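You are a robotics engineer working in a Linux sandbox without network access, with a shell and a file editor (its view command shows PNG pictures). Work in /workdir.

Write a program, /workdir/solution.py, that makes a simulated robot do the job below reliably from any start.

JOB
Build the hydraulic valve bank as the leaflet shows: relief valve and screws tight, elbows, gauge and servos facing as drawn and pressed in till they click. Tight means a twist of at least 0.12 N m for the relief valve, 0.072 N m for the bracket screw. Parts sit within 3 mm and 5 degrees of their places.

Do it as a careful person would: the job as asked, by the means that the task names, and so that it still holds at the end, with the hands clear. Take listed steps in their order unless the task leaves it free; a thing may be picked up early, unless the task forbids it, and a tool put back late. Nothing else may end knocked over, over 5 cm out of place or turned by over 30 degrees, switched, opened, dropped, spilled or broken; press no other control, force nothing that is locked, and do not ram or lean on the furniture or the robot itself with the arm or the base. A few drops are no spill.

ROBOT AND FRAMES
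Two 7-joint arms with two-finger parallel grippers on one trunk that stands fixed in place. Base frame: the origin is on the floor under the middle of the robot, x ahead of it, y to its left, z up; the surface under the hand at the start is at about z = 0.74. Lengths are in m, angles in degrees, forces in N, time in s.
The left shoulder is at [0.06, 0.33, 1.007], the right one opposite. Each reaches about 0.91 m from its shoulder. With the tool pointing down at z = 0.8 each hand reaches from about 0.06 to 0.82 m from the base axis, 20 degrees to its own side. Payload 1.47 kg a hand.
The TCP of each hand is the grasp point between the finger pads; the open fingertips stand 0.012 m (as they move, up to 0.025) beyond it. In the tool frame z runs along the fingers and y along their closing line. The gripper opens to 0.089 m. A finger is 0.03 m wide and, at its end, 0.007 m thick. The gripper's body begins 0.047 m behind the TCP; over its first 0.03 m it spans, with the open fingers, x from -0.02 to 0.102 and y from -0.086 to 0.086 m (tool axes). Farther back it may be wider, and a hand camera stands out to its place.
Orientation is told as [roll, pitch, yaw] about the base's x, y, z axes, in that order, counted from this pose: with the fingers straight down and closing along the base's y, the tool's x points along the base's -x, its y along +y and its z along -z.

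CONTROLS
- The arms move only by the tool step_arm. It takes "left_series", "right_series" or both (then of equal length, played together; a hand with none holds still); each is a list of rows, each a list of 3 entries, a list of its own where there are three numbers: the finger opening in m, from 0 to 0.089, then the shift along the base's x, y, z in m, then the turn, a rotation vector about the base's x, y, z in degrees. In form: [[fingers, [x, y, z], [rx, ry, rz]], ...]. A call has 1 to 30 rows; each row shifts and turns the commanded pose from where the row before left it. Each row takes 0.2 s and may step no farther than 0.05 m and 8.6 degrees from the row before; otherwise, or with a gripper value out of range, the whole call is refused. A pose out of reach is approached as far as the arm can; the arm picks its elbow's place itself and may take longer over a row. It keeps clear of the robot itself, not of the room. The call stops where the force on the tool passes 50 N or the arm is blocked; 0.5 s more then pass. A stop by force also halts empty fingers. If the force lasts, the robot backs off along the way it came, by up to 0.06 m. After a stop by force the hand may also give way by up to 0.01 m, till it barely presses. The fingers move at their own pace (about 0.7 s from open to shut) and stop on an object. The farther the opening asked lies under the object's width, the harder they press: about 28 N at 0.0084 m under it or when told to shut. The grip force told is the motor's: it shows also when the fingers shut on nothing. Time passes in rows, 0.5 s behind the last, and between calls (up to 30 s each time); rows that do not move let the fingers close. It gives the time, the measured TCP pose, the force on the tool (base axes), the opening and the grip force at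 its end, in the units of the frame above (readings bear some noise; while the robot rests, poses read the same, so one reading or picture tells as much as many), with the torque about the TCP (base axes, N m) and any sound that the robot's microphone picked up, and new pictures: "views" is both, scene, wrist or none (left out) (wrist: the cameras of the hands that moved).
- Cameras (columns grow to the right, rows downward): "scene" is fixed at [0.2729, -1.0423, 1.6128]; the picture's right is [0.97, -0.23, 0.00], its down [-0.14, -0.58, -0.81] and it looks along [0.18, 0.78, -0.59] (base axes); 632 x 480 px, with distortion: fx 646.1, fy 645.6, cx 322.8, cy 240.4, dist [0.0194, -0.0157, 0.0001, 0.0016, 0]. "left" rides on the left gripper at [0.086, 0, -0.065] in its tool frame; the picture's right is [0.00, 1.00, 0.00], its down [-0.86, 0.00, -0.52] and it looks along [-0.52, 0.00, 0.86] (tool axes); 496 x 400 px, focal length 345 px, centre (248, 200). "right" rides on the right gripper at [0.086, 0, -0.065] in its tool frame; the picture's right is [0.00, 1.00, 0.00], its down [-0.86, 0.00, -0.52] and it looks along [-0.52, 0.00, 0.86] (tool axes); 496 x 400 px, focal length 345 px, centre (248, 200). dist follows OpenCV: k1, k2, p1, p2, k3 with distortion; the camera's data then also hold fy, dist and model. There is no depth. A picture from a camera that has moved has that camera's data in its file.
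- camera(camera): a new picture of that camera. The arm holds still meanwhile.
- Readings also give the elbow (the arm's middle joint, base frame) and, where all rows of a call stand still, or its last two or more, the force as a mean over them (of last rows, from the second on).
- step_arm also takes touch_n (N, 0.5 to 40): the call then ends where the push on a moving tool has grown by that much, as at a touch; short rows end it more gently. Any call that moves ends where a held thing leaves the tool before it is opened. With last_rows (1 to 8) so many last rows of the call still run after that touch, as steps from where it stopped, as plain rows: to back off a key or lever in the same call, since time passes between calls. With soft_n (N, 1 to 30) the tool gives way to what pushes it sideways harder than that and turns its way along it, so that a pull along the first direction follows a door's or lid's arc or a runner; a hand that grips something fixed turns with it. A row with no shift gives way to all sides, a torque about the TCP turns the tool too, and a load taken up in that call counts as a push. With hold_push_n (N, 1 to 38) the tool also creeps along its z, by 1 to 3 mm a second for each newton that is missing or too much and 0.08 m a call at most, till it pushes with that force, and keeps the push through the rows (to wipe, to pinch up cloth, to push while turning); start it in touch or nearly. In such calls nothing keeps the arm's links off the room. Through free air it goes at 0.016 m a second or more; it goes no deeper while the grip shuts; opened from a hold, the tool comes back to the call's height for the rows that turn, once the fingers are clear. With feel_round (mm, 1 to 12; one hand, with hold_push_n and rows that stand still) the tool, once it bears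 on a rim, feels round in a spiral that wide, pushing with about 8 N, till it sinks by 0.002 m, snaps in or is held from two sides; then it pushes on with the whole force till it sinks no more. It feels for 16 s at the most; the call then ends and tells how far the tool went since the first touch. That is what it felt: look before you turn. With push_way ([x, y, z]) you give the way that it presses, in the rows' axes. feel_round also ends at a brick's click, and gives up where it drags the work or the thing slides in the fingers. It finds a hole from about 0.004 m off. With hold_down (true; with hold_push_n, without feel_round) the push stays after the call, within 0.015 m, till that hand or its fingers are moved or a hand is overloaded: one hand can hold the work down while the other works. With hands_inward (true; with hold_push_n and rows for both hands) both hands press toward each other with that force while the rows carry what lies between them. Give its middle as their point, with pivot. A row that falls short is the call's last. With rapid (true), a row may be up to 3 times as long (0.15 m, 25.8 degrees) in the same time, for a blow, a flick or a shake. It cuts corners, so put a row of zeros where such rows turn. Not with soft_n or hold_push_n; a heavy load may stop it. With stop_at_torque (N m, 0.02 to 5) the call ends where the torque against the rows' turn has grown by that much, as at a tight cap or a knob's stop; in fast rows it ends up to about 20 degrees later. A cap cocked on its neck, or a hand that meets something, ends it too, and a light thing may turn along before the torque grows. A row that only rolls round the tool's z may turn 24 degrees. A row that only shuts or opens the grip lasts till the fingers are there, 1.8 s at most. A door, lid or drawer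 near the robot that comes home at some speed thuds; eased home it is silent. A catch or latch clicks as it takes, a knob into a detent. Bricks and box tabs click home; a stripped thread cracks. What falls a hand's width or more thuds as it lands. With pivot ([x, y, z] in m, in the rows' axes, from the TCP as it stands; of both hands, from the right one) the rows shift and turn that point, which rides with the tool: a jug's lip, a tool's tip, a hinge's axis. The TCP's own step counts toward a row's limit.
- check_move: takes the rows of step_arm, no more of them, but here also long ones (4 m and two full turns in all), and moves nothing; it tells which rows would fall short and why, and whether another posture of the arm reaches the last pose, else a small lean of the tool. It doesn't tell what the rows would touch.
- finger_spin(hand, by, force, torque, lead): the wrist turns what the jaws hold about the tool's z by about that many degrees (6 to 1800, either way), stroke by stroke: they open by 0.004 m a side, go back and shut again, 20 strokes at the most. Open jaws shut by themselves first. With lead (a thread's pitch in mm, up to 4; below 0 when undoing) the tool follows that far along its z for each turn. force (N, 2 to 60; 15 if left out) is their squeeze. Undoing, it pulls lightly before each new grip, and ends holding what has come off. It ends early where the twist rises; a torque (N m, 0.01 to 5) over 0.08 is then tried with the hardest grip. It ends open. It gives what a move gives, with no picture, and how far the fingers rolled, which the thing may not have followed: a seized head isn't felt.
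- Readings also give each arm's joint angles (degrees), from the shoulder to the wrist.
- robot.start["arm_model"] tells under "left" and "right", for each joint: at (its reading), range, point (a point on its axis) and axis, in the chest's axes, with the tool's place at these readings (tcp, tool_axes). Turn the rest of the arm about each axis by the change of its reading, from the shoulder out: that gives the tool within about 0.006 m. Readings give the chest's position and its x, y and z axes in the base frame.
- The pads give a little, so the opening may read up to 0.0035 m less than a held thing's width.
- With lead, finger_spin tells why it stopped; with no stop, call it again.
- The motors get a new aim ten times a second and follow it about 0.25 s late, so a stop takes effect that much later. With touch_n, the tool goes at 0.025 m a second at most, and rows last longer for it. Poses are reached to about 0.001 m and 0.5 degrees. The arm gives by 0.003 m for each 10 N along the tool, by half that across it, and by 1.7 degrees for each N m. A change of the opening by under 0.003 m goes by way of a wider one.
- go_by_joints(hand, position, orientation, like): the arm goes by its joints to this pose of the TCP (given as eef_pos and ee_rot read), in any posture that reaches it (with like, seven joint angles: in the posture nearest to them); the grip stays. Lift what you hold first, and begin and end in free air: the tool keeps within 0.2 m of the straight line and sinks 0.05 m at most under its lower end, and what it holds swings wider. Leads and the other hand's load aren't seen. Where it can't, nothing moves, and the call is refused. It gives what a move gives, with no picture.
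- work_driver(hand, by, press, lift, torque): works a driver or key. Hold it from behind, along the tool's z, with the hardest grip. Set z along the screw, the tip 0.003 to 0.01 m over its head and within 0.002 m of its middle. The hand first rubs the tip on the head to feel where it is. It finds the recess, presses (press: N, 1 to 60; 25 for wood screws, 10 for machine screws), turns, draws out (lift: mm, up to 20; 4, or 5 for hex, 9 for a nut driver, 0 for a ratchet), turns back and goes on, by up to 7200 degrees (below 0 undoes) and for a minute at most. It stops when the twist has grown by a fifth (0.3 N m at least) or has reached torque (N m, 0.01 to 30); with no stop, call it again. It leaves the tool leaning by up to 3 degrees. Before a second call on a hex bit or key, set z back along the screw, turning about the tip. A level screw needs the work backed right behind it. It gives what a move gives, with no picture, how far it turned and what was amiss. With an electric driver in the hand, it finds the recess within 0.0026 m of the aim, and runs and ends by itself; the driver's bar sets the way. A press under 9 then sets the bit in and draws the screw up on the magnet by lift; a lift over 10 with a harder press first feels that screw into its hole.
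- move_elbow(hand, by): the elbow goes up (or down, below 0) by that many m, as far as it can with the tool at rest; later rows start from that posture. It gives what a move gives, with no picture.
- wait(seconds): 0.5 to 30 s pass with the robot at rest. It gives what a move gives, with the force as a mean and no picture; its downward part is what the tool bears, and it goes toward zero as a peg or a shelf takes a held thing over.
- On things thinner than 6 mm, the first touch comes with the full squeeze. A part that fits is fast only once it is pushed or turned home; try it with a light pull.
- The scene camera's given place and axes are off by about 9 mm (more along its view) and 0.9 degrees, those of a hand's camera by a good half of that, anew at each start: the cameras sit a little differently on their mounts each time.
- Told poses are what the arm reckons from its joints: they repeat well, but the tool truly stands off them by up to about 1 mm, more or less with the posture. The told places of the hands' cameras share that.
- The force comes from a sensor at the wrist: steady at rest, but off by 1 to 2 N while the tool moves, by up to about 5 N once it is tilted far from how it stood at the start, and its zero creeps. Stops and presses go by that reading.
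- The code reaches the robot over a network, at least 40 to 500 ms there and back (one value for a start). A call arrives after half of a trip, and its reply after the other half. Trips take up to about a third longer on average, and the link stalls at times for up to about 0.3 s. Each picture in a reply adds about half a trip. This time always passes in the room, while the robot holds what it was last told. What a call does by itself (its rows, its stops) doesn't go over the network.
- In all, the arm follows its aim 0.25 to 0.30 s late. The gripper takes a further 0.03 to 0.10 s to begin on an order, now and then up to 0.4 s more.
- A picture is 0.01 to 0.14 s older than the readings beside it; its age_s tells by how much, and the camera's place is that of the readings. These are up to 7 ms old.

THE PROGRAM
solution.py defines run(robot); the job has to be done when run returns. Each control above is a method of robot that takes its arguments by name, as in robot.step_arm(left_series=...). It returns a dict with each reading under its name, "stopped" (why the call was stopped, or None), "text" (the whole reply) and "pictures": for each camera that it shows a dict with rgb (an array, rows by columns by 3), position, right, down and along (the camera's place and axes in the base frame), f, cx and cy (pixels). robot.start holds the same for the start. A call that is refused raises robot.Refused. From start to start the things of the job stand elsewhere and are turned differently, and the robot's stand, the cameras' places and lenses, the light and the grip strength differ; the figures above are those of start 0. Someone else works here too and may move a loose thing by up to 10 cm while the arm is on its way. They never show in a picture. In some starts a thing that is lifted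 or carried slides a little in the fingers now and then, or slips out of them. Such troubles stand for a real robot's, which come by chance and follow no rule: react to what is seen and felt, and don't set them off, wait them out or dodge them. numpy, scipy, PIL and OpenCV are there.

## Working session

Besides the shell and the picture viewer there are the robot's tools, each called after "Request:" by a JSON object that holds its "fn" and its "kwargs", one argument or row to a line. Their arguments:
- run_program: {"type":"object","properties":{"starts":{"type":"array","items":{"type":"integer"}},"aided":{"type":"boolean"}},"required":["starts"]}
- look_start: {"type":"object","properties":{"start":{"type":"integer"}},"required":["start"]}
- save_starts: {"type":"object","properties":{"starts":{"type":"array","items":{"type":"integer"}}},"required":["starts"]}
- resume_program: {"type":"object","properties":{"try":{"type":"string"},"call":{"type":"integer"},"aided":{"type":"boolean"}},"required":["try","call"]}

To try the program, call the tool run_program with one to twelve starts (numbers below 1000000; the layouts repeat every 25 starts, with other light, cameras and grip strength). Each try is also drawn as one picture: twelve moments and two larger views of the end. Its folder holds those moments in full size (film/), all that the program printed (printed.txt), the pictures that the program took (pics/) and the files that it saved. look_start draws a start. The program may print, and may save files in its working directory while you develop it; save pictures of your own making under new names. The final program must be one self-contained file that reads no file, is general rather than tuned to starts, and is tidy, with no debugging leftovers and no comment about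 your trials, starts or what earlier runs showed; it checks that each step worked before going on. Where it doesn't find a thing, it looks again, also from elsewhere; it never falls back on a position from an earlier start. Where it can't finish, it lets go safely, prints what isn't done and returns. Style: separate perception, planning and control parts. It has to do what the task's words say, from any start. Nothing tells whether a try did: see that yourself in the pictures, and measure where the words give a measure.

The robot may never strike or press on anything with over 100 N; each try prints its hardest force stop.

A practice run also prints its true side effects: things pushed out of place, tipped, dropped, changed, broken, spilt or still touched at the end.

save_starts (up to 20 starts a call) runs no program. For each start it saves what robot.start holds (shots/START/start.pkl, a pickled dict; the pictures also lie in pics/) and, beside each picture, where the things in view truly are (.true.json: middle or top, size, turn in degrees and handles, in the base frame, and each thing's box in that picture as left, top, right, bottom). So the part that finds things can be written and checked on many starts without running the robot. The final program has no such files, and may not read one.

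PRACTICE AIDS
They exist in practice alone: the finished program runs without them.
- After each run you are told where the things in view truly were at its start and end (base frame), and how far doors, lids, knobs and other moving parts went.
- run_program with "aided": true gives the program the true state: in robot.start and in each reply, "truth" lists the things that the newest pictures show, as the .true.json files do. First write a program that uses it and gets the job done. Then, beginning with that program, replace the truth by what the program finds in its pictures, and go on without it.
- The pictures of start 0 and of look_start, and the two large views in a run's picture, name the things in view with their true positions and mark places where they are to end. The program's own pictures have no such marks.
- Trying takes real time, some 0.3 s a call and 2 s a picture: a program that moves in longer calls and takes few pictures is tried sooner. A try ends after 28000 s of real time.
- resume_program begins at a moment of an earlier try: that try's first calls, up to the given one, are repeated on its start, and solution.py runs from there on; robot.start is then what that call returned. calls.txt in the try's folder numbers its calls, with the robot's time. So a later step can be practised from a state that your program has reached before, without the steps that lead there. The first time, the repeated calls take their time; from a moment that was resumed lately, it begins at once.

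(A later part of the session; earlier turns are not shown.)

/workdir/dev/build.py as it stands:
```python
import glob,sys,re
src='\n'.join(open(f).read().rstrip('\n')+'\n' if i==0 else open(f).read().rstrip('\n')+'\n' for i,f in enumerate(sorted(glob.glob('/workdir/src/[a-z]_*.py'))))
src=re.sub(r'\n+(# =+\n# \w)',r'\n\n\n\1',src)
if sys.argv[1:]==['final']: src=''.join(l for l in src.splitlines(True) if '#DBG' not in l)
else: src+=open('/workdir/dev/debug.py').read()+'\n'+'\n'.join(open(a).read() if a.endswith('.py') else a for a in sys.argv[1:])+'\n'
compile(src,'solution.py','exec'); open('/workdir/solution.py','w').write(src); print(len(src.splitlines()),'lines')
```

```bash
cd /workdir; cat src/e_planning.py
```

```text
# ======================================================================================
# Planning
# ======================================================================================

class Mishap(Exception):
    """A step did not work, and has to be tried anew."""


@dataclass(eq=False)
class Fitting:
    """How a kind of part is held and fitted. Lengths are in mm, heights count from its seat."""
    grips: tuple        # each: the middle between the pads, the closing axis, the width
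    depth: float        # it begins to enter at this height,
    let_go: tuple       # and may be let go between these two
    last_grip: tuple = ()  # for pressing or tightening: axis, width, height of the fingertips
    swivels: bool = True   # it goes in facing any way
    twists: tuple = ()     # N m to tighten with: at first, and at last

    @property
    def clicks(self):
        return bool(self.last_grip) and not self.twists

    @property
    def turns(self):
        return np.arange(-180, 180, 15) if self.swivels else np.zeros(1)


ELBOW_FITTING = Fitting((((0, -4.55, 11.7), Y, 20.9), ((0, -4.55, 14), Y, 20.9), ((0, 0, 12), X, 11.8)), 10, (0, 5),
                        (X, 11.8, 11))
FITTINGS = {
    RELIEF: Fitting((((0, 0, 14.5), Y, 22.4),), 8, (3.3, 4.8), (Y, 22.4, 8.5), twists=(0.16, 0.13)),
    SPOOL: Fitting((((0, 0, 6), Y, 14.6),), 16, (0, 10)),
    COUPLING: Fitting((((0, 0, 9), Y, 14.8), ((0, 0, 12), Y, 14.8)), 5.7, (0, 2)),
    GAUGE: Fitting((((0, 0, 13), Y, 27.6),), 9, (4.5, 4.5), (Y, 27.6, 12)),
    RED_ELBOW: ELBOW_FITTING,
    BLUE_ELBOW: ELBOW_FITTING,
    PLATE: Fitting((((0, 0, 2), Y, 47.2), ((0, -0.4, 2), X, 55.2)), 4.5, (0, 0), swivels=False),
    SCREW: Fitting((((0, 0, 2), Y, 9),), 12, (5, 8), (Y, 9, 3), twists=(0.085, 0.045)),
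    SERVO: Fitting((((0, 0, 12.5), Y, 29.4), ((0, 0, 16), Y, 29.4), ((0, 0, 14), X, 14.7)), 8.2, (0, 3),
                   (Y, 29.4, 2.6), swivels=False)}
PLAY = 7 * MM
DRAG = 35 * MM
STEEPEST = 67
# Where a part may sit on the pads: across the finger, and how far behind its tip.
PAD_PLACES = ((0, 7), (0, 5), (0, 3.5), (8, 6), (-8, 6), (11, 4.5), (-11, 4.5), (-12.5, 4), (-13, 3), (-13.2, 2))


@dataclass(eq=False)
class Hold:
    """A way to hold a part: the tool's pose in the part's frame, and the width between the pads."""
    tool: np.ndarray
    width: float
    cost: float = 0.0
    rough: bool = False


def hold_at(middle, axis, width, slant, across, behind):
    """The hold that comes at a part `slant` degrees off its top."""
    forward = turn(axis, slant) @ -Z
    rotation = np.transpose([np.cross(axis, forward), axis, forward])
    place = np.multiply(middle, MM) - rotation @ [across * MM, 0, finger_reach(width * MM) - behind * MM]
    return Hold(pose(rotation, place), width * MM, 8 / min(FINGER_HALF_WIDTH - abs(across), behind) + abs(across) / 15)


@functools.cache
def skin_of(kind):
    return kind.shape.skin(max(1.5 * MM, kind.shape.radius / 40))


@functools.cache
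def holds_for(kind):
    """All the holds in which nothing but the pads meets a part."""
    holds, margin = [], max(0.5 * MM, kind.shape.radius / 50)
    slants = [0] + [s * a for a in (10, 20, 25, 30, 40, 50, 65, 90, 115, 130, 150) for s in (-1, 1)] + [180]
    for middle, axis, width in FITTINGS[kind].grips:
        hand = Shape(finger_solids(width * MM + 4 * margin) + HAND_BODY.solids[:1])
        for side, slant, place in itertools.product((1,) if kind.round else (1, -1), slants, PAD_PLACES):
            hold = hold_at(middle, side * axis, width, slant, *place)
            points = apply(inverse(hold.tool), skin_of(kind))
            if hand.depth_inside(points[abs(points[:, 1]) > hold.width / 2 + 1.5 * margin]).max(initial=-1) < -margin:
                holds.append(hold)
    return holds


def rough_holds(thing):
    """Holds at any heading, on whatever stands out of a part as it lies. They only serve to get it out of a tight spot."""
    holds, points = [], apply(thing.pose, skin_of(thing.kind)) - thing.middle
    for yaw, tilt in itertools.product(range(0, 360, 15), (0, -20, 20)):
        rotation = turn(Z, yaw) @ turn(Y, tilt) @ TOOL_DOWN
        x, y, z = (points @ rotation).T
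        for across, depth in itertools.product(np.array([0, -8, 8, -13, 13]) * MM, np.array([5, 7, 9, 12, 16]) * MM):
            covered = (abs(x - across) < 14 * MM) & (z < z.min() + depth - MM)
            if covered.sum() > 8:
                low, high = y[covered].min(), y[covered].max()
                one, other = (np.c_[x, z][covered & (abs(y - face) < 0.7 * MM)] for face in (low, high))
                skew, width = norm(one[:, None] - other).min() / (high - low + MM), np.ceil((high - low) / (2 * MM)) * 2 * MM
                if skew < 0.4 and 4 * MM < width < 0.07:
                    place = thing.middle + rotation @ [across, (low + high) / 2, z.min() + depth - finger_reach(width)]
                    cost = 10 * skew + 20 * MM / depth + (abs(across) + abs(one[:, 0].mean() + other[:, 0].mean())) / (8 * MM)
                    holds.append(Hold(inverse(thing.pose) @ pose(rotation, place), width, cost, rough=True))
    return holds


def fingertip_contacts():
    """Poses of the tool, upright and leaning, in which its shut fingertips bear on the origin from along z."""
    contacts = [(X, 0, x, y) for x in (0, -8, 8, -12, 12) for y in (0, -4, 4)]
    for tilt in (-35, -20, 20, 35):
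        contacts += [(X, tilt, x, 7 * np.sign(tilt)) for x in (0, -10, 10)] + [(Y, tilt, -FINGER_HALF_WIDTH * np.sign(tilt), 0)]
    contacts += [(Y, tilt, -FINGER_HALF_WIDTH * np.sign(tilt), 0) for tilt in (-50, 50)] + [(X, tilt, 0, 7 * np.sign(tilt)) for tilt in (-50, 50)]
    return np.array([pose(turn(axis, tilt)) @ pose(position=(-x * MM, -y * MM, -finger_reach(0))) for axis, tilt, x, y in contacts])


@functools.cache
def hand_points(width):
    """Points on the fingers as they open from a width, and points on the rest of the hand."""
    solids = finger_solids(width + PLAY)
    fingers = np.vstack([Shape(solids[0:2] + solids[4:6]).skin(4 * MM), Shape(finger_solids(width)[::4]).skin(4 * MM)])
    return fingers, np.vstack([Shape(solids[2:4] + solids[6:8]).skin(10 * MM), HAND_BODY.skin(12 * MM)])


def turned_about(kind, where):
    """The poses in which a part takes up the same room."""
    if not kind.round:
        return where[None]
    level = heading(where[2, :3]) if abs(where[2, 2]) < 0.98 else 0
    return where @ pose(turn(Z, level + np.arange(0, 360, 15)))


def rests_for(thing, rough):
    """The directions in a part that may point up when it is put down. From a rough hold it goes down as it lay."""
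    rests = [thing.pose[2, :3]] if rough else [(1, 0, 0) if up[0] and thing.kind.round else up for up in thing.kind.rests[:3]]
    return rests + [(1, 0, -0.5), (0, 1, -0.5)] * bool(thing.pose[2, 2] < -0.7)  # let go like this, it tips onto its side


class Chain:
    """Kinematics of one arm. Joint angles are in degrees, one posture to a row."""

    STIFFNESS = np.array([0, 0, 1.0, 0, 0.15, 0, 0])

    def __init__(self, start, side):
        model = start["arm_model"][side]
        chest = pose(np.transpose(start["chest axes"]), start["chest position"])
        self.at = np.array(model["at"])
        self.low, self.high = np.transpose(model["range"]) + np.array([[5, 5, 5, 33, 5, 5, 8], [-5] * 6 + [-8]])
        self.points = apply(chest, model["point"])
        self.axes = np.array(model["axis"]) @ chest[:3, :3].T
        self.tool = chest @ pose(np.transpose(model["tool_axes"]), model["tcp"])
        self.shoulder = self.points[1]

    def forward(self, joints):
        """The tool's poses, and a point on each joint and its axis."""
        link = np.tile(np.eye(4), (len(joints), 1, 1))
        points, axes = [], []
        for i, (point, axis) in enumerate(zip(self.points, self.axes)):
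            points.append(apply(link, point))
            axes.append(link[:, :3, :3] @ axis)
            rotation = turn(axis, joints[:, i] - self.at[i])
            link = link @ pose(rotation, point - rotation @ point)
        return link @ self.tool, np.stack(points, 1), np.stack(axes, 1)

    def forearm(self, joints):
        """Middles of balls that cover the arm from the elbow to the wrist."""
        _, points, axes = self.forward(joints)
        along = points[:, 3, None] + np.linspace(0, 1, 8)[:, None] * (points[:, 5] - points[:, 3])[:, None]
        return np.concatenate([along, points[:, 5, None] + [[-0.035], [0.035]] * axes[:, 5, None]], 1)

    def strain(self, joints):
        """How far postures are from an easy one: elbow up, wrist straight, no joint near its end."""
        room = np.minimum(joints - self.low, self.high - joints)
        crowding = 1.5 * np.clip(1 - room / 28, 0, 1) ** 2 + 6 * np.clip(1 - room / 10, 0, 1)
        return (self.STIFFNESS * np.radians(joints) ** 2 + crowding).sum(-1)

    def follow(self, goals, joints, rounds=16, spin=False):
        """Postures near `joints` that reach the goals, and which of them do. With `spin` the last joint may wrap round."""
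        joints = np.array(joints, float)
        for i in range(rounds + 1):
            tool, points, axes = self.forward(joints)
            twist = rotvec(goals[..., :3, :3] @ np.swapaxes(tool[:, :3, :3], 1, 2))
            error = np.hstack([goals[..., :3, 3] - tool[:, :3, 3], 0.2 * twist])
            if i == rounds:
                return joints, (norm(error) < MM) & (abs(joints[:, 6]) <= self.high[6])
            motion = np.concatenate([np.cross(axes, tool[:, None, :3, 3] - points), 0.2 * axes], 2)
            jacobian = np.swapaxes(motion, 1, 2)
            inverse_jacobian = motion @ np.linalg.inv(jacobian @ motion + 1e-4 * np.eye(6))
            crowding = np.clip(1 - (joints - self.low) / 25, 0, 1) - np.clip(1 - (self.high - joints) / 25, 0, 1)
            ease = (crowding - self.STIFFNESS * np.radians(joints)) * 0.3 * (spin and i < rounds - 5)
            step = ease + (inverse_jacobian @ (error[..., None] - jacobian @ ease[..., None]))[..., 0]
            joints += np.degrees(step * np.minimum(1, 0.6 / np.maximum(abs(step[:, :6]).max(1, keepdims=True), 1e-9)))
            joints[:, :6] = np.clip(joints[:, :6], self.low[:6], self.high[:6])
            joints[:, 6] = wrap(joints[:, 6]) if spin else joints[:, 6]

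    def postures(self, goals):
        """Several postures for each goal, and their strain; it is endless for those that fall short."""
        wrists = ((0, 60), (0, -30), (80, 60), (-80, 60), (150, 40), (-150, 40))
        seeds = np.tile([[0.0, 20, 0, 90, roll, bend, 0] for roll, bend in wrists], (len(goals), 1))
        goals = goals.repeat(len(wrists), 0)
        seeds[:, 0] = heading(apply(goals, -0.25 * Z) - self.shoulder)
        tool, _, axes = self.forward(seeds)
        off = np.swapaxes(tool[:, :3, :3], 1, 2) @ goals[:, :3, :3]
        roll = np.arctan2(off[:, 1, 0] - off[:, 0, 1], off[:, 0, 0] + off[:, 1, 1])
        seeds[:, 6] = np.degrees(roll) * np.sign((axes[:, 6] * tool[:, :3, 2]).sum(1))
        joints, reached = self.follow(goals, seeds, 20, spin=True)
        return joints.reshape(-1, len(wrists), 7), np.where(reached, self.strain(joints), np.inf).reshape(-1, len(wrists))


class Obstacles:
    """The heights over the bench, widened by several margins."""

    MARGINS = (1, 3, 6, 9, 14)
    TIGHTNESS = np.array([np.inf, 2.5, 0.7, 0])
    LINK_RADIUS = 48

    def __init__(self, heights):
        cv2.circle(heights, np.int32(plan_cells(np.zeros(3), MM)).tolist(), 140, 0.46 / STEP, -1)
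        self.for_links = cv2.dilate(heights, np.ones((2 * self.LINK_RADIUS - 9,) * 2))[..., None]
        layers = []
        for step in np.diff((0,) + self.MARGINS):
            layers.append(cv2.dilate(layers[-1] if layers else heights, cv2.getStructuringElement(cv2.MORPH_ELLIPSE, (2 * step + 1,) * 2)))
        layers = np.dstack(layers)
        self.for_fingers, self.for_body = layers[..., :3], layers[..., 2:]

    @staticmethod
    def clearances(layers, points):
        """How far points are over each layer."""
        return points[..., 2:] - TABLE - lookup(layers, plan_cells(points, MM)) * np.float32(STEP)

    def room(self, layers, points, above):
        """How many of the margins each set of points keeps."""
        return (self.clearances(layers, points).min(-2) > above).sum(-1)

    def tightness(self, tools, width, above=0.0):
        """What it costs to have the hand at these poses; it is endless where the hand doesn't fit."""
        fingers, body = map(np.float32, hand_points(width))
        rooms = np.zeros(len(tools), int)
        tips = box((-15.7, 15.7), (-width / 2 / MM - 9, width / 2 / MM + 9), (0, finger_reach(width) / MM), DARK).corners
        hopeful = np.flatnonzero(apply(tools, tips)[..., 2].min(1) > TABLE)
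        for batch in np.array_split(hopeful, 1 + len(hopeful) // 50):
            rooms[batch] = self.room(self.for_fingers, apply(np.float32(tools[batch]), fingers), 0.8 * MM + above)
            batch = batch[rooms[batch] > 0]
            rooms[batch] = np.minimum(rooms[batch], self.room(self.for_body, apply(np.float32(tools[batch]), body), 4 * MM + above))
        return self.TIGHTNESS[rooms]

    def clear_of(self, balls):
        return self.room(self.for_links, balls, self.LINK_RADIUS * MM) > 0

    def in_sight(self, eyes, point):
        """Which eyes have a point in plain view."""
        line = point + np.linspace(0.25, 1, 30)[:, None] * (eyes - point)[:, None]
        return self.room(self.for_fingers, line, 0) > 0


@dataclass(eq=False)
class Stance:
    """A pose of the tool, and a posture of one arm that reaches it."""
    side: str
    tool: np.ndarray
    joints: np.ndarray


def camera_at(eye, bearing, pitch):
    """The tool's pose with its camera at `eye`, looking `pitch` degrees off straight down toward a bearing."""
    rotation = turn(Z, bearing + 180) @ turn(Y, CAMERA_PITCH + pitch) @ TOOL_DOWN
    return pose(rotation, eye - rotation @ CAMERA_PLACE)


def survey_poses(chain, again=0):
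    """Poses from which one hand's camera sees its half of the bench; each time `again` they are a little different."""
    own = np.sign(chain.shoulder[1])
    shift = turn(Z, 135 * again) @ X * 0.04 * bool(again)
    spots = [(0.48, 0.35, 1.12, 0), (0.48, 0.08, 1.12, 0), (0.70, 0.08, 1.12, 0), (0.70, 0.35, 1.12, 0), (0.70, 0.62, 1.12, 0),
             (0.52, 0.16, 1.28, 25), (0.50, 0.52, 1.28, 25), (0.22, 0.73, 1.12, 0), (0.40, 0.62, 1.15, 0)]
    eyes = np.array(spots)[:, :3] * [1, own, 1] + shift
    return camera_at(eyes, heading(eyes - chain.shoulder), np.array(spots)[:, 3])


class Planner:
    """Chooses hands, holds and ways for the bench as it stands, without the thing that is being moved.

    The more `setbacks` there have been, the more chance has a say, so that a step that failed is tried in another way.
    """

    def __init__(self, bench, chains, moved=None, setbacks=0):
        self.bench, self.chains, self.setbacks = bench, chains, setbacks
        self.whims = dict(zip(chains, np.random.default_rng(setbacks).normal(size=(len(chains), 3, 3))))
< truncated lines 286-324 >
... have in its seat."""
        fitting = FITTINGS[seat.kind]
        (low, high), askew = fitting.let_go, fitting.clicks * fitting.turns[:, None]
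        places = self.bench.seat_pose(seat) @ pose(turn(Z, fitting.turns))
        costs, rises = self.costs(places, holds, sides, np.linspace(low, high, 1 + int((high - low) / 1.3)) * MM)
        costs = {side: costs[side] + np.where(askew, 5 + abs(askew) / 90, 0) for side in sides}
        return costs, np.where(askew, high * MM, rises)  # a part that faces the wrong way must not click yet

    def open_room(self):
        """How far the bench is bare round each cell of the plan."""
        bare = self.obstacles.for_fingers[::2, ::2, 0] < MM / STEP
        return cv2.distanceTransform(np.uint8(bare) & filled(self.bench.outline), cv2.DIST_L2, 5) * PLAN_CELL

    def free_places(self, poses, kind, near):
        """Spot by spot, the handiest first, those of a part's resting poses for which there is room."""
        room, plenty = self.open_room(), max(0.06, kind.shape.radius + 0.01)
        worth = np.where(room > 0.03, np.minimum(room, plenty) * 8 - norm(PLAN - near[:2]) - 1.5 * np.clip(PLAN[..., 0] - 0.6, 0, 1), -9)
        for _ in range(12):
            spot = PLAN[np.unravel_index(worth.argmax(), worth.shape)]
            worth[norm(PLAN - spot) < 0.09] = -9
            places = shifted(poses, np.r_[spot, 0])
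            fits = lookup(room, plan_cells(apply(places, skin_of(kind)[::5]))).min(1) > 6 * MM
            if fits.any():
                yield places[fits]

    def halfway(self, thing, seat, holds, taking, rests):
        """Where to put a part down, with one of `rests` up, so that it can be fitted from there: the cost, hand, hold and pose.

        `taking` tells for each hand what it costs to have the part in each of `holds`.
        """
        kind, later = thing.kind, holds_for(thing.kind)
        fitting = {side: costs.min(0) + [hold.cost for hold in later] for side, costs in self.seat_costs(seat, later, self.chains)[0].items()}
        fittable, easiest = np.isfinite(np.min(list(fitting.values()), 0)), np.min(list(taking.values()), 0)
        takable = np.isfinite(easiest) & (easiest <= np.sort(easiest)[:10 if holds[0].rough else 120].max())
        best, good = (np.inf,), 0
        for places in self.free_places(resting(kind, rests, 30, kind.floors[-1]), kind, (thing.middle + self.bench.block.middle) / 2):
            turns = np.array([turned_about(kind, where) for where in places])
            shape = turns.shape[:2] + (-1,)
            puts, drops = self.costs(turns.reshape(-1, 4, 4), holds, taking, np.array([0, 1.5, 3, 6, 12]) * MM, takable)
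            takes = self.costs(turns.reshape(-1, 4, 4), later, self.chains, wanted=fittable)[0]
            onward = np.min([(takes[side] + fitting[side]).reshape(shape).min((1, 2)) for side in takes], 0)
            onward = np.minimum(onward, 40 + 30 * np.clip(-places[:, 2, 2], 0, 1))
            for side in taking:
                costs = (puts[side] + taking[side] + drops / (2 * MM)).reshape(shape) + onward[:, None, None]
                place, variant, hold = least = np.unravel_index(costs.argmin(), costs.shape)
                where = shifted(turns[place, variant], drops.reshape(shape)[least] * Z)
                best = min(best, (costs.min(), side, hold, where), key=lambda choice: choice[0])
            good += best[0] < 40 or holds[0].rough
            if good == 3:
                break
        return best

    def grasp(self, thing, seat, handy, rough=False):
        """How to pick a part up: the stance and the hold, or None. The hand that is `handy` is preferred."""
        places = thing.pose[None] if rough else turned_about(thing.kind, thing.pose)
        holds = rough_holds(thing) if rough else holds_for(thing.kind)
        taking = self.costs(places, holds, self.chains)[0] if holds else {}
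        for side in taking:
            taking[side] += [hold.cost + 0.5 * (side != handy) for hold in holds]
            taking[side] += 3 * (thing.kind is GAUGE) * abs(places[:, None, :3, 0] @ thing.pose[:3, 0])
        least = {side: costs.min(0) for side, costs in taking.items()}
        if np.isinf(list(least.values())).all():
            return None
        choices = [(np.inf,)]
        if not rough:
            for side, costs in self.seat_costs(seat, holds, self.chains)[0].items():
                totals = least[side] + costs.min(0)
                choices.append((totals.min(), side, totals.argmin()))
        if min(choices)[0] > 13 + min(self.setbacks, 6):
            choices.append(self.halfway(thing, seat, holds, least, rests_for(thing, rough))[:3])
        if np.isinf(min(choices)[0]):
            return None
        _, side, hold = min(choices)
        tool = places[taking[side][:, hold].argmin()] @ holds[hold].tool
        with contextlib.suppress(Mishap):
            return self.stance(side, tool), replace(holds[hold], tool=inverse(thing.pose) @ tool)
        return None

    def dragging(self, thing):
        """How to draw a lying part into the open under the shut fingertips: the stance on its top and the shift, or None."""
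        points = apply(thing.pose, skin_of(thing.kind))
        shifts = turn(Z, np.arange(0, 360, 15)) @ X * DRAG
        ways = np.linspace(0 * shifts, shifts, 8, axis=1)
        clashes = (self.obstacles.clearances(self.obstacles.for_fingers, points + ways[:, :, None])[..., 0] < -6 * MM).mean(2)
        room = lookup(self.open_room(), plan_cells(thing.middle + shifts)) * (clashes.max(1) <= clashes[:, 0] + 0.01)
        if (thing.pose[2, 2] > 0.9 and thing.kind is not PLATE) or room.max() < 15 * MM:
            return None
        far = np.min([norm((thing.middle + shifts - chain.shoulder)[:, :2]) for chain in self.chains.values()], 0)
        worth = np.where(room < 15 * MM, -1, room - 3 * np.clip(far - 0.7, 0, None))
        way, tops = ways[worth.argmax()], points[points[:, 2] > points[:, 2].max() - MM]
        top = tops[tops @ way[-1] >= np.median(tops @ way[-1])].mean(0)
        tools = pose(turn(Z, np.arange(0, 360, 15)) @ TOOL_DOWN, top)[:, None] @ fingertip_contacts()
        tools, choices = tools.reshape(-1, 4, 4), []
        costs = np.max([self.obstacles.tightness(shifted(tools, shift), 0) for shift in way[::2]], 0) + norm(tools[:, :2, 3] - top[:2]) / 0.01
        tools, costs = tools[np.isfinite(costs)], costs[np.isfinite(costs)]
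        for side in self.chains if len(tools) else ():
            totals = costs + self.reach(side, tools)[0] + self.reach(side, shifted(tools, way[-1]))[0]
            choices.append((totals.min(), side, totals.argmin()))
        cost, side, best = min(choices, default=(np.inf, None, None))
        return (self.stance(side, tools[best]), way[-1]) if np.isfinite(cost) else None

    def seating(self, side, seat, hold):
        """For a held part, its turn in the seat and the height at which to let it go; None if it can't get there."""
        costs, rises = self.seat_costs(seat, [hold], [side])
        best = costs[side].argmin()
        return (FITTINGS[seat.kind].turns[best], rises[best, 0]) if np.isfinite(costs[side].min()) and not hold.rough else None

    def laying(self, side, thing, seat, hold):
        """The pose on the bench for a held part: one that it rests in, or else one from which it tips into such a pose."""
        up, rests = thing.pose[2, :3], rests_for(thing, hold.rough)
        for rests in (rests, up + 1.5 * unit(np.array(rests, float)), [up]):
            best = self.halfway(thing, seat, [hold], {side: np.zeros(1)}, rests)
            if np.isfinite(best[0]):
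                return best[3]
        raise Mishap(f"there is no room to put the {thing.kind.name} down")

    def squaring(self, thing):
        """The turn that sets a servo square in its rack. Standing crosswise it is wedged, and would take the rack along."""
        racks = cv2.connectedComponents(np.uint8(self.bench.furniture > 0))[1]
        near = racks[(norm(PLAN - thing.middle[:2]) < 0.025) & (racks > 0)]
        if thing.kind is not SERVO or thing.pose[2, 2] < 0.97 or not len(near):
            return 0
        corners = cv2.boxPoints(cv2.minAreaRect(np.float32(PLAN[racks == np.bincount(near).argmax()] / MM)))
        return wrap(4 * (heading(corners[1] - corners[0]) - heading(thing.pose[:3, 0]))) / 4

    def last_grip(self, thing, angle, handy):
        """How to work a part from straight above, or None: the stance, the hold, and as much of a turn by `angle` as there is room for."""
        axis, width, tips = FITTINGS[thing.kind].last_grip
        holds = [hold_at((0, 0, tips + 1), side * axis, width, 0, 0, 1) for side in (1, -1)]
        tools = (turned_about(thing.kind, thing.pose)[:, None] @ np.array([hold.tool for hold in holds])).reshape(-1, 4, 4)
        sweep, choices = np.linspace(0, angle, 13), []
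        tightness = np.array([self.obstacles.tightness(tools @ pose(turn(Z, -part)), width * MM, -0.5 * MM) for part in sweep])
        for side, chain in self.chains.items():
            strain, joints = self.reach(side, tools)
            rolls = joints[:, 6] + np.outer(sweep, chain.forward(joints)[2][:, 6, 2])
            free = np.logical_and.accumulate(np.isfinite(tightness) & (abs(rolls) < chain.high[6]))
            costs = np.where(free[1], strain + np.where(free, tightness, 15).mean(0) + 0.5 * (side != handy), np.inf)
            best = costs.argmin()
            choices.append((costs[best], side, Stance(side, tools[best], joints[best]), sweep[free[:, best].sum() - 1]))
        cost, _, stance, room = min(choices)
        return (stance, Hold(inverse(thing.pose) @ stance.tool, width * MM), room) if np.isfinite(cost) else None

    def hover(self, stance, width, offsets):
        """The stance at the first of some offsets (mm back along the fingers, mm up) that is free and within reach."""
        chain = self.chains[stance.side]
        tools = shifted(stance.tool, np.array(offsets) @ [-stance.tool[:3, 2], Z] * MM)
        joints, reached = chain.follow(tools, np.tile(stance.joints, (len(tools), 1)))
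        free = reached & np.isfinite(self.obstacles.tightness(tools, width)) & self.obstacles.clear_of(chain.forearm(joints))
        if not free.any():
            raise Mishap("there is no room over the place")
        return Stance(stance.side, tools[free.argmax()], joints[free.argmax()])

    def viewpoint(self, point, distance, now, earlier=()):
        """A stance from which to see a point, from another side than the earlier views. `now` has each free arm's posture."""
        bearings, pitches = np.meshgrid(np.arange(0, 360, 30), (-CAMERA_PITCH, -15, 0, 25))
        ways = turn(Z, bearings.ravel()) @ turn(Y, -pitches.ravel()) @ -Z
        eyes = np.vstack([point - ways * distance, point - ways * (distance + 0.07)])
        tools = camera_at(eyes, np.tile(bearings.ravel(), 2), np.tile(pitches.ravel(), 2))
        costs = self.obstacles.tightness(tools, 60 * MM, 10 * MM) + 20 * (norm(eyes - point) - distance)
        costs += 8 * ~self.obstacles.in_sight(eyes, point) + angle_between(eyes - point, Z) / 60
        for view in earlier:
            costs += np.clip(40 - angle_between(eyes - point, view.eye - point), 0, 40) / 6
        choices = []
        for order, (side, posture) in enumerate(now.items()):
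            strain, joints = self.reach(side, tools)
            totals = costs + strain + abs(joints - posture).max(1) / 120 + 3 * order
            choices.append((totals.min(), Stance(side, tools[totals.argmin()], joints[totals.argmin()])))
        cost, stance = min(choices, key=lambda choice: choice[0])
        if np.isinf(cost):
            raise Mishap("a place can't be looked at")
        return stance

    def route(self, start, goal, width, load, lowest):
        """The lowest free way from one stance to another, at least `lowest` over the bench: a pose to rise to, and postures to pass.

        `load` has points on the held part, in the tool's frame.
        """
        chain = self.chains[start.side]
        ends, postures = np.array([start.tool, goal.tool]), np.array([start.joints, goal.joints])
        inward = unit((chain.shoulder - ends[:, :3, 3]) * [1, 1, 0])

        def is_clear(joints, margin):
            tools = chain.forward(joints)[0]
            return (self.obstacles.tightness(tools, width, margin).max() < 3 - margin / (3 * MM)
                    and self.obstacles.clear_of(chain.forearm(joints)).all()
                    and self.obstacles.room(self.obstacles.for_body, apply(tools, load), margin).min() > 0)

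        levels = np.array([0, 0.09, 0.12, 0.16, 0.21, 0.27, 0.33, 0.4])
        for level, drawn_in in itertools.product(TABLE + levels[levels >= lowest], (0, 0.4, -0.4)):
            rises = np.clip(level - ends[:, 2, 3], 0, None)[:, None]
            joints, reached = chain.follow(shifted(ends, rises * (Z + drawn_in * inward)), postures)
            path = np.linspace(*joints, 3 + int(abs(joints[1] - joints[0]) @ [0.7, 0.7, 0.5, 0.5, 0.25, 0.25, 0.12]))
            slanting = (rises[:, 0] > 0) & (~reached | bool(drawn_in))
            if is_clear(path, 8 * MM) and all(is_clear(slant[1:], 0) for slant in np.linspace(postures, joints, 8, axis=1)[slanting]):
                return chain.forward(joints)[0][0], self.legs(chain, path)
        raise Mishap("no way is clear for the arm")

    def legs(self, chain, path):
        """Postures on a path between which the tool keeps near the straight line."""
        places = chain.forward(path)[0][:, :3, 3]
        bulge = norm(places - np.linspace(places[0], places[-1], len(path))).max()
        if len(path) < 5 or (bulge < 0.08 and places[:, 2].min() > places[[0, -1], 2].min() - 0.02):
            return [path[-1]]
        return self.legs(chain, path[:len(path) // 2 + 1]) + self.legs(chain, path[len(path) // 2:])


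def leaning_side(servo):
    """A servo that lies on its side goes in with the hand leaning toward one end of the block: +1 or -1."""
    return np.round(servo.pose[2, 0])


def next_seat(bench):
    """The seat to fill next. The servos' are taken from such an end that the hand always leans over an empty one."""
    seats = [seat for seat in SEATS if seat not in bench.fitted]
    if seats[0].kind is not SERVO:
        return seats[0]
    taken = sum(seat.place[0] for seat in bench.fitted if seat.kind is SERVO)
    way = -taken or sum(leaning_side(thing) for thing in bench.loose if thing.kind is SERVO)
    return min(seats, key=lambda seat: way * seat.place[0])


def parts_for(seat, bench):
    """The loose parts that would do for a seat, the best first."""
    way = -np.sign(sum(other.place[0] for other in [seat, *bench.fitted] if other.kind is SERVO))
    return sorted((thing for thing in bench.loose if thing.kind is seat.kind), key=lambda thing: (
        thing.failures, way * leaning_side(thing), norm(thing.middle - bench.seat_pose(seat)[:3, 3])))
```

```bash
cd /workdir; cat tmp/ins.py; python tmp/ins.py 2>&1 | tail -30; cat dev/debug.py
```

```text
exec(open('dev/lab.py').read())
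import re, collections
rows=collections.defaultdict(list)
for d in sorted(glob.glob('runs/04[568]_start*')):
    name=os.path.basename(d); L=open(d+'/log.txt').read().split('\n'); R=Run(name)
    for i,l in enumerate(L):
        m=re.search(r' insert (.*) (-?\d+) ([0-9.]+)$',l.strip())
        if not m: continue
        seat=[s for s in SEATS if s.name==m[1]][0]; rise=float(m[3])*1000
        j=i+1
        while j<len(L) and not re.search(r' check |PRINT',L[j]): j+=1
        if j>=len(L) or 'PRINT' in L[j]: continue
        seg=L[i:j]; hs=[k for k,x in enumerate(seg) if 'HELD' in x]
        if not hs: continue
        k=hs[-1]; f=re.search(r'follow (\d+) \(v(\d+)\)',seg[k-2]); mv=np.array(re.findall(r'\[([^]]*)\]',seg[k-1])[0].split(),float)
        z=R.fits[int(f[1])]['pose'][2,3]*1000-(0 if 'SLID' in seg[k] else mv[2]); tz=R.raw[int(f[2])]['tool'][2,3]*1000
        bz=R.fits[int(f[1])+1]['pose']; sz=apply(bz,np.multiply(seat.place,MM))[2]*1000
        st=[x for x in seg if '. step t3' in x]; zend=float(re.findall(r'\[([^]]*)\]',st[-1])[0].split()[2])
        e=np.array(re.findall(r'e\[([^]]*)\]',seg[k])[0].split(),float) if 'e[' in seg[k] else np.full(3,99.)
        h=z+zend-tz-sz; true=z+zend-tz-e[2]-(TABLE*1000+BLOCK_TOP+seat.place[2]) if norm(e)<8 else np.nan
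        rows[seat.kind.name.replace('blue ','').replace('red ','')].append((round(rise,1),'TOUCH' in st[-1],round(h,1),round(true,1),len(st),name[2:].replace('start','')))
for k,r in rows.items():
    print('==',k,len(r),'no touch',sum(not x[1] for x in r),'probes',np.percentile([x[4] for x in r],[50,80,90,100]))
    print('   notouch true-believed',np.nanpercentile([x[3]-x[2] for x in r if not x[1]] or [0],[0,10,50,90,100]),'true',np.nanpercentile([x[3] for x in r if not x[1]] or [0],[0,10,50,90,100]))
    print('   touch',' '.join(f"{x[2]}/{x[3]}" for x in sorted(r,key=lambda x:x[2]) if x[1]))
Traceback (most recent call last):
  File "/workdir/tmp/ins.py", line 18, in <module>
    st=[x for x in seg if '. step t3' in x]; zend=float(re.findall(r'\[([^]]*)\]',st[-1])[0].split()[2])
                                                                                  ~~^^^^
IndexError: list index out of range

# ---------------------------------------------------------------- debug hooks
import pickle, time, traceback, sys
np.set_printoptions(precision=1,suppress=True,linewidth=200)
LOG=open('log.txt','w'); T0=[0.0]; DEPTH=[0]; TRUTH={}; NCALL=[0]; NPIC=[0]; VIEWS=[]; FITS=[]; JOB=[None]; R0=time.time()
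NAMES={'valve block':'valve block','servo plate':'servo plate','servo':'valve servo','red elbow':'red elbow','blue elbow':'blue elbow','gauge':'pressure gauge','relief valve':'relief valve','spool':'valve spool','coupling':'shaft coupling','bracket screw':'bracket screw'}
def log(*a):
    print(f"{T0[0]:6.1f} #{NCALL[0]:<4}"+' '*DEPTH[0],*a,file=LOG); LOG.flush()
_print=print
def print(*a,**k):
    if 'file' not in k: log('PRINT',*a)
    if 'file' in k or not QUIET or str(a[0]).startswith(('Not done','The valve')): _print(*a,**k)
class Spy:
    def __init__(s,robot): s.r=robot; s.start=robot.start; s.Refused=robot.Refused
    def __getattr__(s,name):
        def call(**k):
            try: r=getattr(s.r,name)(**k)
            except s.Refused as e: log('REFUSED',name,str(e)[:200]); raise
            NPIC[0]+=name=='camera'; NCALL[0]+=1; T0[0]=r.get('time_s',T0[0])
            if r.get('truth') and name=='camera': TRUTH['now']=r['truth']
            side=k.get('hand') or ('left' if 'left_series' in k else 'right')
            extra=[l[:110] for l in r.get('text','').split('\n') if l and not l.startswith(('left','right','chest','time_s','truth'))]
            if name=='camera' and 'heard' in r.get('text',''): log(' . camera heard',r['text'].partition('heard')[2][:30])
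            if name!='camera' and (VERBOSE or extra or any(o in k for o in ('touch_n','torque','hold_push_n')) or (k.get('stop_at_torque',0)>.06)):
                opts={a:b for a,b in k.items() if a not in ('left_series','right_series','hand','position','orientation','like')}
                log(' .',name[:4],opts or '',np.array(r[side+'_eef_pos'])*1000,'f',np.array(r[side+'_force']),f"tz{r[side+'_wrist_torque'][2]} gap{r[side+'_finger_gap']*1000:.1f} g{r[side+'_gripper_force']} j7 {r[side+'_joint angles'][6]}",'|'.join(extra).replace('the force on the tool changed by as much as was asked','TOUCH'))
            return r
        return call
def err(t,where=None):
    where=t.pose if where is None else where
    c=apply(where,t.kind.shape.middle)
    tr=[x for x in TRUTH.get('now',[]) if x['name']==NAMES.get(t.kind.name)]
    s=f"{t.kind.name} m{t.merit:.2f} {where[:3,3]*1000} yaw{heading(where[:3,0]):.1f} up{np.round(where[2,:3]*100).astype(int)}"
    if tr and t.kind.name!='valve block':
        x=min(tr,key=lambda x:norm(c-x['centre'])); s+=f" e{(c-x['centre'])*1000} tyaw{x['yaw']} tilt{x['tilt']}"
    elif tr:
        x=tr[0]; s+=f" e{(apply(where,np.array([0,28.5,0])*MM)-x['centre'])[:2]*1000} tyaw{x['yaw']}"
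    return s
def show(v):
    if isinstance(v,Thing): return err(v)
    if isinstance(v,Seat): return v.name
    if isinstance(v,Kind): return v.name
    if isinstance(v,Stance): return f"{v.side} {v.tool[:3,3]*1000} tilt{angle_between(v.tool[:3,2],-Z):.0f} q{np.round(v.joints).astype(int)}"
    if isinstance(v,Hold): return f"hold w{v.width*1000:.0f} slant{angle_between(v.tool[:3,2],-Z):.0f} {inverse(v.tool)[:3,3]*1000}"+' ROUGH'*v.rough
    if isinstance(v,View): return f"v{v.n}"
    if isinstance(v,(list,tuple)): return '('+', '.join(show(x) for x in v)+')'
    if isinstance(v,(float,np.floating)): return f"{v:.4g}"
    if isinstance(v,np.ndarray) and v.shape==(4,4): return f"{v[:3,3]*1000} up{np.round(v[2,:3]*100).astype(int)}"
    return str(v)[:60]
def trace(cls,name,before=True,after=False):
    f=getattr(cls,name)
    def g(self,*a,**k):
        if before: log(name,*[show(x) for x in a])
        DEPTH[0]+=1; t=time.time()
        try: r=f(self,*a,**k)
        finally: DEPTH[0]-=1
        if after: log('=',name,show(r),f"[{time.time()-t:.0f}s]" if time.time()-t>3 else '')
        return r
    setattr(cls,name,g)
for n in 'survey examine look_for look_for_block fetch drag lay_down insert check fasten fill park'.split(): trace(Job,n)
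trace(Job,'travel'); trace(Job,'find_placed',False,True); trace(Workbench,'search',False,True)
for n in 'grasp dragging seating laying last_grip squaring'.split(): trace(Planner,n,False,True)
_picture=Arm.picture
def picture(self):
    v=_picture(self); v.n=NCALL[0]
    VIEWS.append(dict(n=v.n,side=self.side,tool=v.tool,gap=v.gap,axes=v.told_axes,f=v.focal,c=v.centre,truth=TRUTH.get('now'),k=NPIC[0]))
    return v
Arm.picture=picture
def note_fit(tag,thing,views,where=None):
    FITS.append(dict(tag=tag,kind=thing.kind.name,pose=thing.pose if where is None else where,merit=thing.merit,views=[v.n for v in views],fitted=[s.name for s in JOB[0].bench.fitted]))
    log('~',tag,len(FITS)-1,show(views[:4]),err(thing,where))
_follow=follow
def follow(thing,views,*a,**k):
    r=_follow(thing,views,*a,**k)
    if len(a)>1 and a[1]==(1,0.5): return r
    note_fit('follow',r,views); 
    d=inverse(thing.pose)@r.pose; log('     moved',(r.pose-thing.pose)[:3,3]*1000,np.degrees(rotvec(r.pose[:3,:3]@thing.pose[:3,:3].T))) if thing.kind.name!='valve block' else 0
    return r
_held=find_held
def find_held(part,view):
    r=_held(part,view); log('     HELD',('SLID' if norm(r[:3,3]-part.pose[:3,3])>1e-5 else 'kept'),err(Thing(part.kind,view.tool@r)).split('up')[1]); return r
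_seated=find_seated
def find_seated(kind,where,views):
    r=_seated(kind,where,views); note_fit('seated',r,views); log('     off',(inverse(where)@r.pose)[:3,3]*1000); return r
_fit_at=fit_at
def fit_at(kind,spot,views,*a):
    r=_fit_at(kind,spot,views,*a)
    if r.merit>0.3: note_fit('fit',r,views)
    return r
def yaws(arm):
    if 'truth' not in arm.robot.start: return ''
    arm.robot.camera(camera=arm.side)
    t=[x for x in TRUTH['now'] if x['name'] in ('bracket screw','relief valve') and norm(np.array(x['centre'][:2])-arm.tool[:2,3])<0.01]
    b=[x for x in TRUTH['now'] if x['name']=='valve block']
    return (int(wrap(t[0]['yaw']-b[0]['yaw'])),t[0]['centre'][2],b[0]['yaw']) if t and b else None
def hook(cls,name):
    f=cls.__dict__[name]
    def g(self,*a):
        r=f(self,*a); log('  STROKE',name,*[round(x,3) for x in a if isinstance(x,float)],round(r*1000,2) if name=='head_height' else r,yaws(self.arm)); return r
    setattr(cls,name,g)
for c,n in ((Screwing,'resists'),(Screwing,'spin'),(Screwing,'__init__'),(LowScrewing,'resists'),(LowScrewing,'head_height')): hook(c,n)
_init=Job.__init__
def init(self,robot): _init(self,robot); JOB[0]=self
Job.__init__=init
_run=run
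QUIET=True; VERBOSE=False
# ---- checkpoints
import io, zlib, base64
STATES={}; RESUME=None
SHARED={f'k{i}':k for i,k in enumerate(PARTS+(BLOCK,STAND))}|{f's{i}':s for i,s in enumerate(SEATS)}
CLASSES={c.__name__:c for c in (Thing,Hold,Camera,Workbench,Arm,Chain,Kind,Shape,Solid,Job)}
class Pk(pickle.Pickler):
    def persistent_id(s,o):
        if isinstance(o,Spy): return 'robot'
        if isinstance(o,Kind) and o.name=='valve block': return 'k9'
        if isinstance(o,type) and o.__name__ in CLASSES: return 'c'+o.__name__
        if isinstance(o,(Kind,Seat)): return next(n for n,x in SHARED.items() if x is o)
def freeze(job):
    b=io.BytesIO(); Pk(b,2).dump(job); return zlib.compress(b.getvalue())
def thaw(data,robot):
    class Un(pickle.Unpickler):
        def persistent_load(s,n): return robot if n=='robot' else CLASSES[n[1:]] if n[0]=='c' else SHARED[n]
    job=Un(io.BytesIO(zlib.decompress(data))).load(); done,job.bench.fitted=job.bench.fitted,[]
    for seat in done: job.bench.fit(seat)
    job.__dict__.setdefault('setbacks',0)
    return job
_step=Job.step
def step(self,seat):
    try: STATES[NCALL[0]]=freeze(self)
    except Exception as e: log('nofreeze',repr(e)[:100])
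    _step(self,seat)
Job.step=step
def run(robot):
    spy=Spy(robot)
    try:
        if RESUME:
            NCALL[0]=RESUME[0]; job=JOB[0]=thaw(base64.b85decode(RESUME[1]),spy)
            for a in job.arms.values(): a.note(robot.start,True)
            try: resumed(job)
            finally: job.leave()
        else: _run(spy)
    except Exception: log(traceback.format_exc()); _print(traceback.format_exc()[-600:])
    finally:
        j=JOB[0]; log('END real',time.time()-R0,'cpu',time.process_time(),'MB',__import__('resource').getrusage(0).ru_maxrss//1024)
        pickle.dump(dict(npic=NPIC[0],views=VIEWS,fits=FITS,states=STATES,cams={s:(a.camera.mount,a.camera.bench) for s,a in j.arms.items()},outline=j.bench.outline,furniture=j.bench.furniture),open('log.pkl','wb'))
UNTIL=16
def resumed(job):
    while len(job.bench.fitted)<UNTIL and job.fill(next_seat(job.bench)): pass
```

```bash
cd /workdir; grep -n "step" runs/048_start99/log.txt | sed -n 1,6p | cut -c1-200; sed -i "s/'\. step t3' in x/\"step {'touch_n': 3}\" in x/" tmp/ins.py; python tmp/ins.py 2>&1 | tail -30
```

```text
54:  98.9 #63      . step {'touch_n': 6} [ 609.7 -408.5  795.9] f [-0.2  0.1  0.6] tz0.0 gap29.6 g0.0 j7 17.4 
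55: 101.3 #64      . step {'touch_n': 4} [ 609.6 -408.1  779.8] f [ 0.  -0.1  0.1] tz-0.01 gap29.6 g0.0 j7 17.6 
72: 137.9 #83      . step {'touch_n': 6} [ 610.  -469.3  781. ] f [-0.1  0.7 -0.5] tz-0.08 gap28.7 g0.1 j7 2.6 
73: 140.1 #84      . step {'touch_n': 4} [ 609.8 -468.1  765.1] f [ 0.1  0.3 -0.4] tz-0.03 gap28.7 g0.0 j7 3.0 
82: 159.1 #92      . step {'touch_n': 4} [ 657.7 -323.3  777. ] f [ 0.   0.3 -0.2] tz0.0 gap22.8 g27.8 j7 -63.3 
83: 161.4 #93      . step {'touch_n': 2.5} [ 658.7 -323.   769.2] f [0.5 0.2 0.5] tz-0.03 gap22.8 g28.0 j7 -63.3 stopped in row 7 (right hand): TOUCH; the commanded pose now l
numpy/lib/_nanfunctions_impl.py:1406: RuntimeWarning: All-NaN slice encountered
  return _nanquantile_unchecked(
== relief valve 30 no touch 3 probes [1. 7. 7. 8.]
   notouch true-believed [0.1  0.22 0.7  1.02 1.1 ] true [3.   3.08 3.4  3.88 4.  ]
   touch 3.4/3.2 3.4/3.7 3.5/3.3 3.6/3.2 3.7/3.5 3.7/4.0 3.7/3.7 3.8/3.5 3.8/3.2 3.8/3.5 4.0/3.6 4.0/3.8 4.1/4.1 4.2/3.6 4.3/3.9 4.3/3.9 4.4/3.4 4.5/4.3 4.5/4.0 4.7/4.6 4.8/3.4 4.9/4.1 4.9/2.9 5.0/5.1 5.3/3.3 5.3/3.7 5.5/3.7
== spool 90 no touch 38 probes [ 1.   5.   5.1 13. ]
   notouch true-believed [-2.1 -0.9 -0.1  0.8  1.3] true [0.   0.37 1.15 2.86 4.8 ]
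   touch 0.1/-0.1 0.3/0.6 0.4/-0.1 0.6/0.7 0.6/0.8 0.7/1.2 0.8/0.8 0.9/0.8 0.9/1.8 0.9/-0.2 1.0/0.2 1.0/0.2 1.1/0.7 1.2/1.9 1.2/0.9 1.3/0.9 1.4/1.2 1.5/1.2 1.7/-0.5 1.7/2.0 1.8/1.7 1.8/2.7 2.0/1.2 2.0/1.9 2.1/1.2 2.1/1.4 2.2/1.7 2.2/2.4 2.3/1.1 2.4/2.0 2.6/3.3 2.8/2.4 2.8/3.0 4.0/3.8 4.4/3.6 5.6/4.3 6.8/6.3 7.0/6.3 7.2/8.2 7.3/6.6 7.4/7.1 7.7/6.8 8.9/9.5 9.6/9.0 10.1/10.3 10.4/9.5 10.4/12.2 10.8/10.9 11.1/10.9 11.1/11.5 11.7/11.2 12.3/15.2
== coupling 89 no touch 30 probes [ 1.  4.  5. 11.]
   notouch true-believed [nan nan nan nan nan] true [nan nan nan nan nan]
   touch -0.2/nan 0.1/nan 0.2/nan 0.2/nan 0.2/nan 0.3/nan 0.3/nan 0.4/nan 0.4/nan 0.4/nan 0.4/nan 0.4/nan 0.4/nan 0.4/nan 0.4/nan 0.5/nan 0.5/nan 0.5/nan 0.6/nan 0.6/nan 0.6/nan 0.7/nan 0.7/nan 0.7/nan 0.7/nan 0.7/nan 0.7/nan 0.8/nan 0.8/nan 0.8/nan 0.8/nan 0.8/nan 0.8/nan 0.9/nan 0.9/nan 0.9/nan 1.0/nan 1.0/nan 1.0/nan 1.1/nan 1.1/nan 1.2/nan 1.2/nan 1.2/nan 1.2/nan 1.2/nan 1.3/nan 1.3/nan 1.4/nan 1.5/nan 1.7/nan 1.8/nan 1.8/nan 1.9/nan 2.0/nan 3.1/nan 3.4/nan 3.7/nan 3.8/nan
== elbow 56 no touch 28 probes [ 2.  7. 10. 13.]
   notouch true-believed [-0.3  -0.06  0.7   1.79  2.5 ] true [1.7  2.58 4.5  5.66 6.8 ]
   touch -1.3/1.3 0.2/0.8 0.3/0.7 0.5/0.8 0.8/2.0 0.9/2.2 1.5/2.3 2.2/2.3 2.4/3.6 2.4/2.2 2.6/3.6 2.7/4.2 2.7/2.5 3.3/3.3 3.6/5.1 3.8/3.0 3.9/5.1 4.3/4.8 4.6/3.8 4.8/5.3 6.0/5.8 6.1/6.1 6.6/6.7 7.1/9.1 7.1/9.1 7.2/8.7 7.4/10.8 7.5/8.0
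== gauge 28 no touch 26 probes [ 1.   5.6  8.3 12. ]
   notouch true-believed [-1.5  -0.75 -0.25  0.7   1.1 ] true [2.1 2.9 3.6 4.5 5.3]
   touch 3.4/1.0 6.3/7.9
== servo plate 26 no touch 4 probes [ 1.  2.  7. 27.]
   notouch true-believed [-2.8  -2.65 -2.3  -1.46 -1.1 ] true [-2.2  -2.14 -1.9  -1.73 -1.7 ]
   touch 0.2/-0.9 0.6/-1.8 0.7/-2.1 0.8/-1.2 1.0/-1.1 1.1/-1.2 1.1/-1.2 1.2/-0.5 1.2/-1.6 1.3/-2.5 1.4/-1.5 1.4/-1.3 1.4/-1.3 1.4/-0.4 1.6/-1.2 1.7/-1.6 1.7/-1.8 1.8/-1.6 1.9/-0.9 2.0/-1.6 2.0/-1.7 2.1/-0.1
== bracket screw 51 no touch 3 probes [ 1.  1.  7. 19.]
   notouch true-believed [-1.   -0.96 -0.8  -0.64 -0.6 ] true [5.1  5.23 5.75 6.27 6.4 ]
   touch 3.7/4.9 3.8/nan 3.9/5.2 4.2/nan 4.4/5.0 4.6/5.1 4.7/nan 4.8/4.9 4.9/4.8 5.1/nan 5.1/nan 5.3/nan 5.3/4.8 5.4/4.8 5.5/5.4 5.5/nan 5.5/nan 5.5/5.4 5.6/nan 5.6/nan 5.6/nan 5.7/nan 5.7/5.4 5.7/nan 5.8/nan 6.0/4.9 6.0/6.7 6.0/5.3 6.2/nan 6.2/4.6 6.3/nan 6.4/nan 6.6/nan 6.6/5.6 6.6/5.7 6.8/nan 7.1/9.0 7.3/5.4 7.7/nan 7.7/nan 7.8/nan 7.8/nan 8.0/7.6 8.2/7.5 8.3/7.2 8.4/8.0 8.4/8.0 8.5/7.7
== servo 67 no touch 30 probes [ 2.   5.8  7.  18. ]
   notouch true-believed [-1.7  -0.63  0.05  0.8   1.2 ] true [0.8  1.2  1.7  2.33 2.9 ]
   touch -0.2/0.8 0.4/1.8 0.4/0.1 0.6/0.3 0.6/0.1 0.7/1.1 0.7/0.9 0.7/0.8 0.8/0.3 0.9/1.3 1.2/0.8 1.3/0.2 1.4/2.2 1.4/0.7 1.5/-0.0 1.5/0.7 1.7/1.3 1.7/0.5 1.9/2.1 1.9/2.7 2.1/1.0 2.2/1.1 2.3/1.6 2.4/2.1 2.4/1.9 2.7/2.6 3.0/1.6 3.1/1.7 3.2/2.6 3.4/1.0 4.9/5.8 4.9/5.7 5.4/6.4 5.5/5.8 5.5/6.7 5.5/6.3 5.6/6.9
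```

```bash
cd /workdir; python dev/build.py "MOST_STEPS=24"; rm -rf tmp/src_049; cp -r src tmp/src_049; df -h /workdir | tail -1
```

```text
2341 lines
/dev/vda        252G  7.6G   74G  10% /
```

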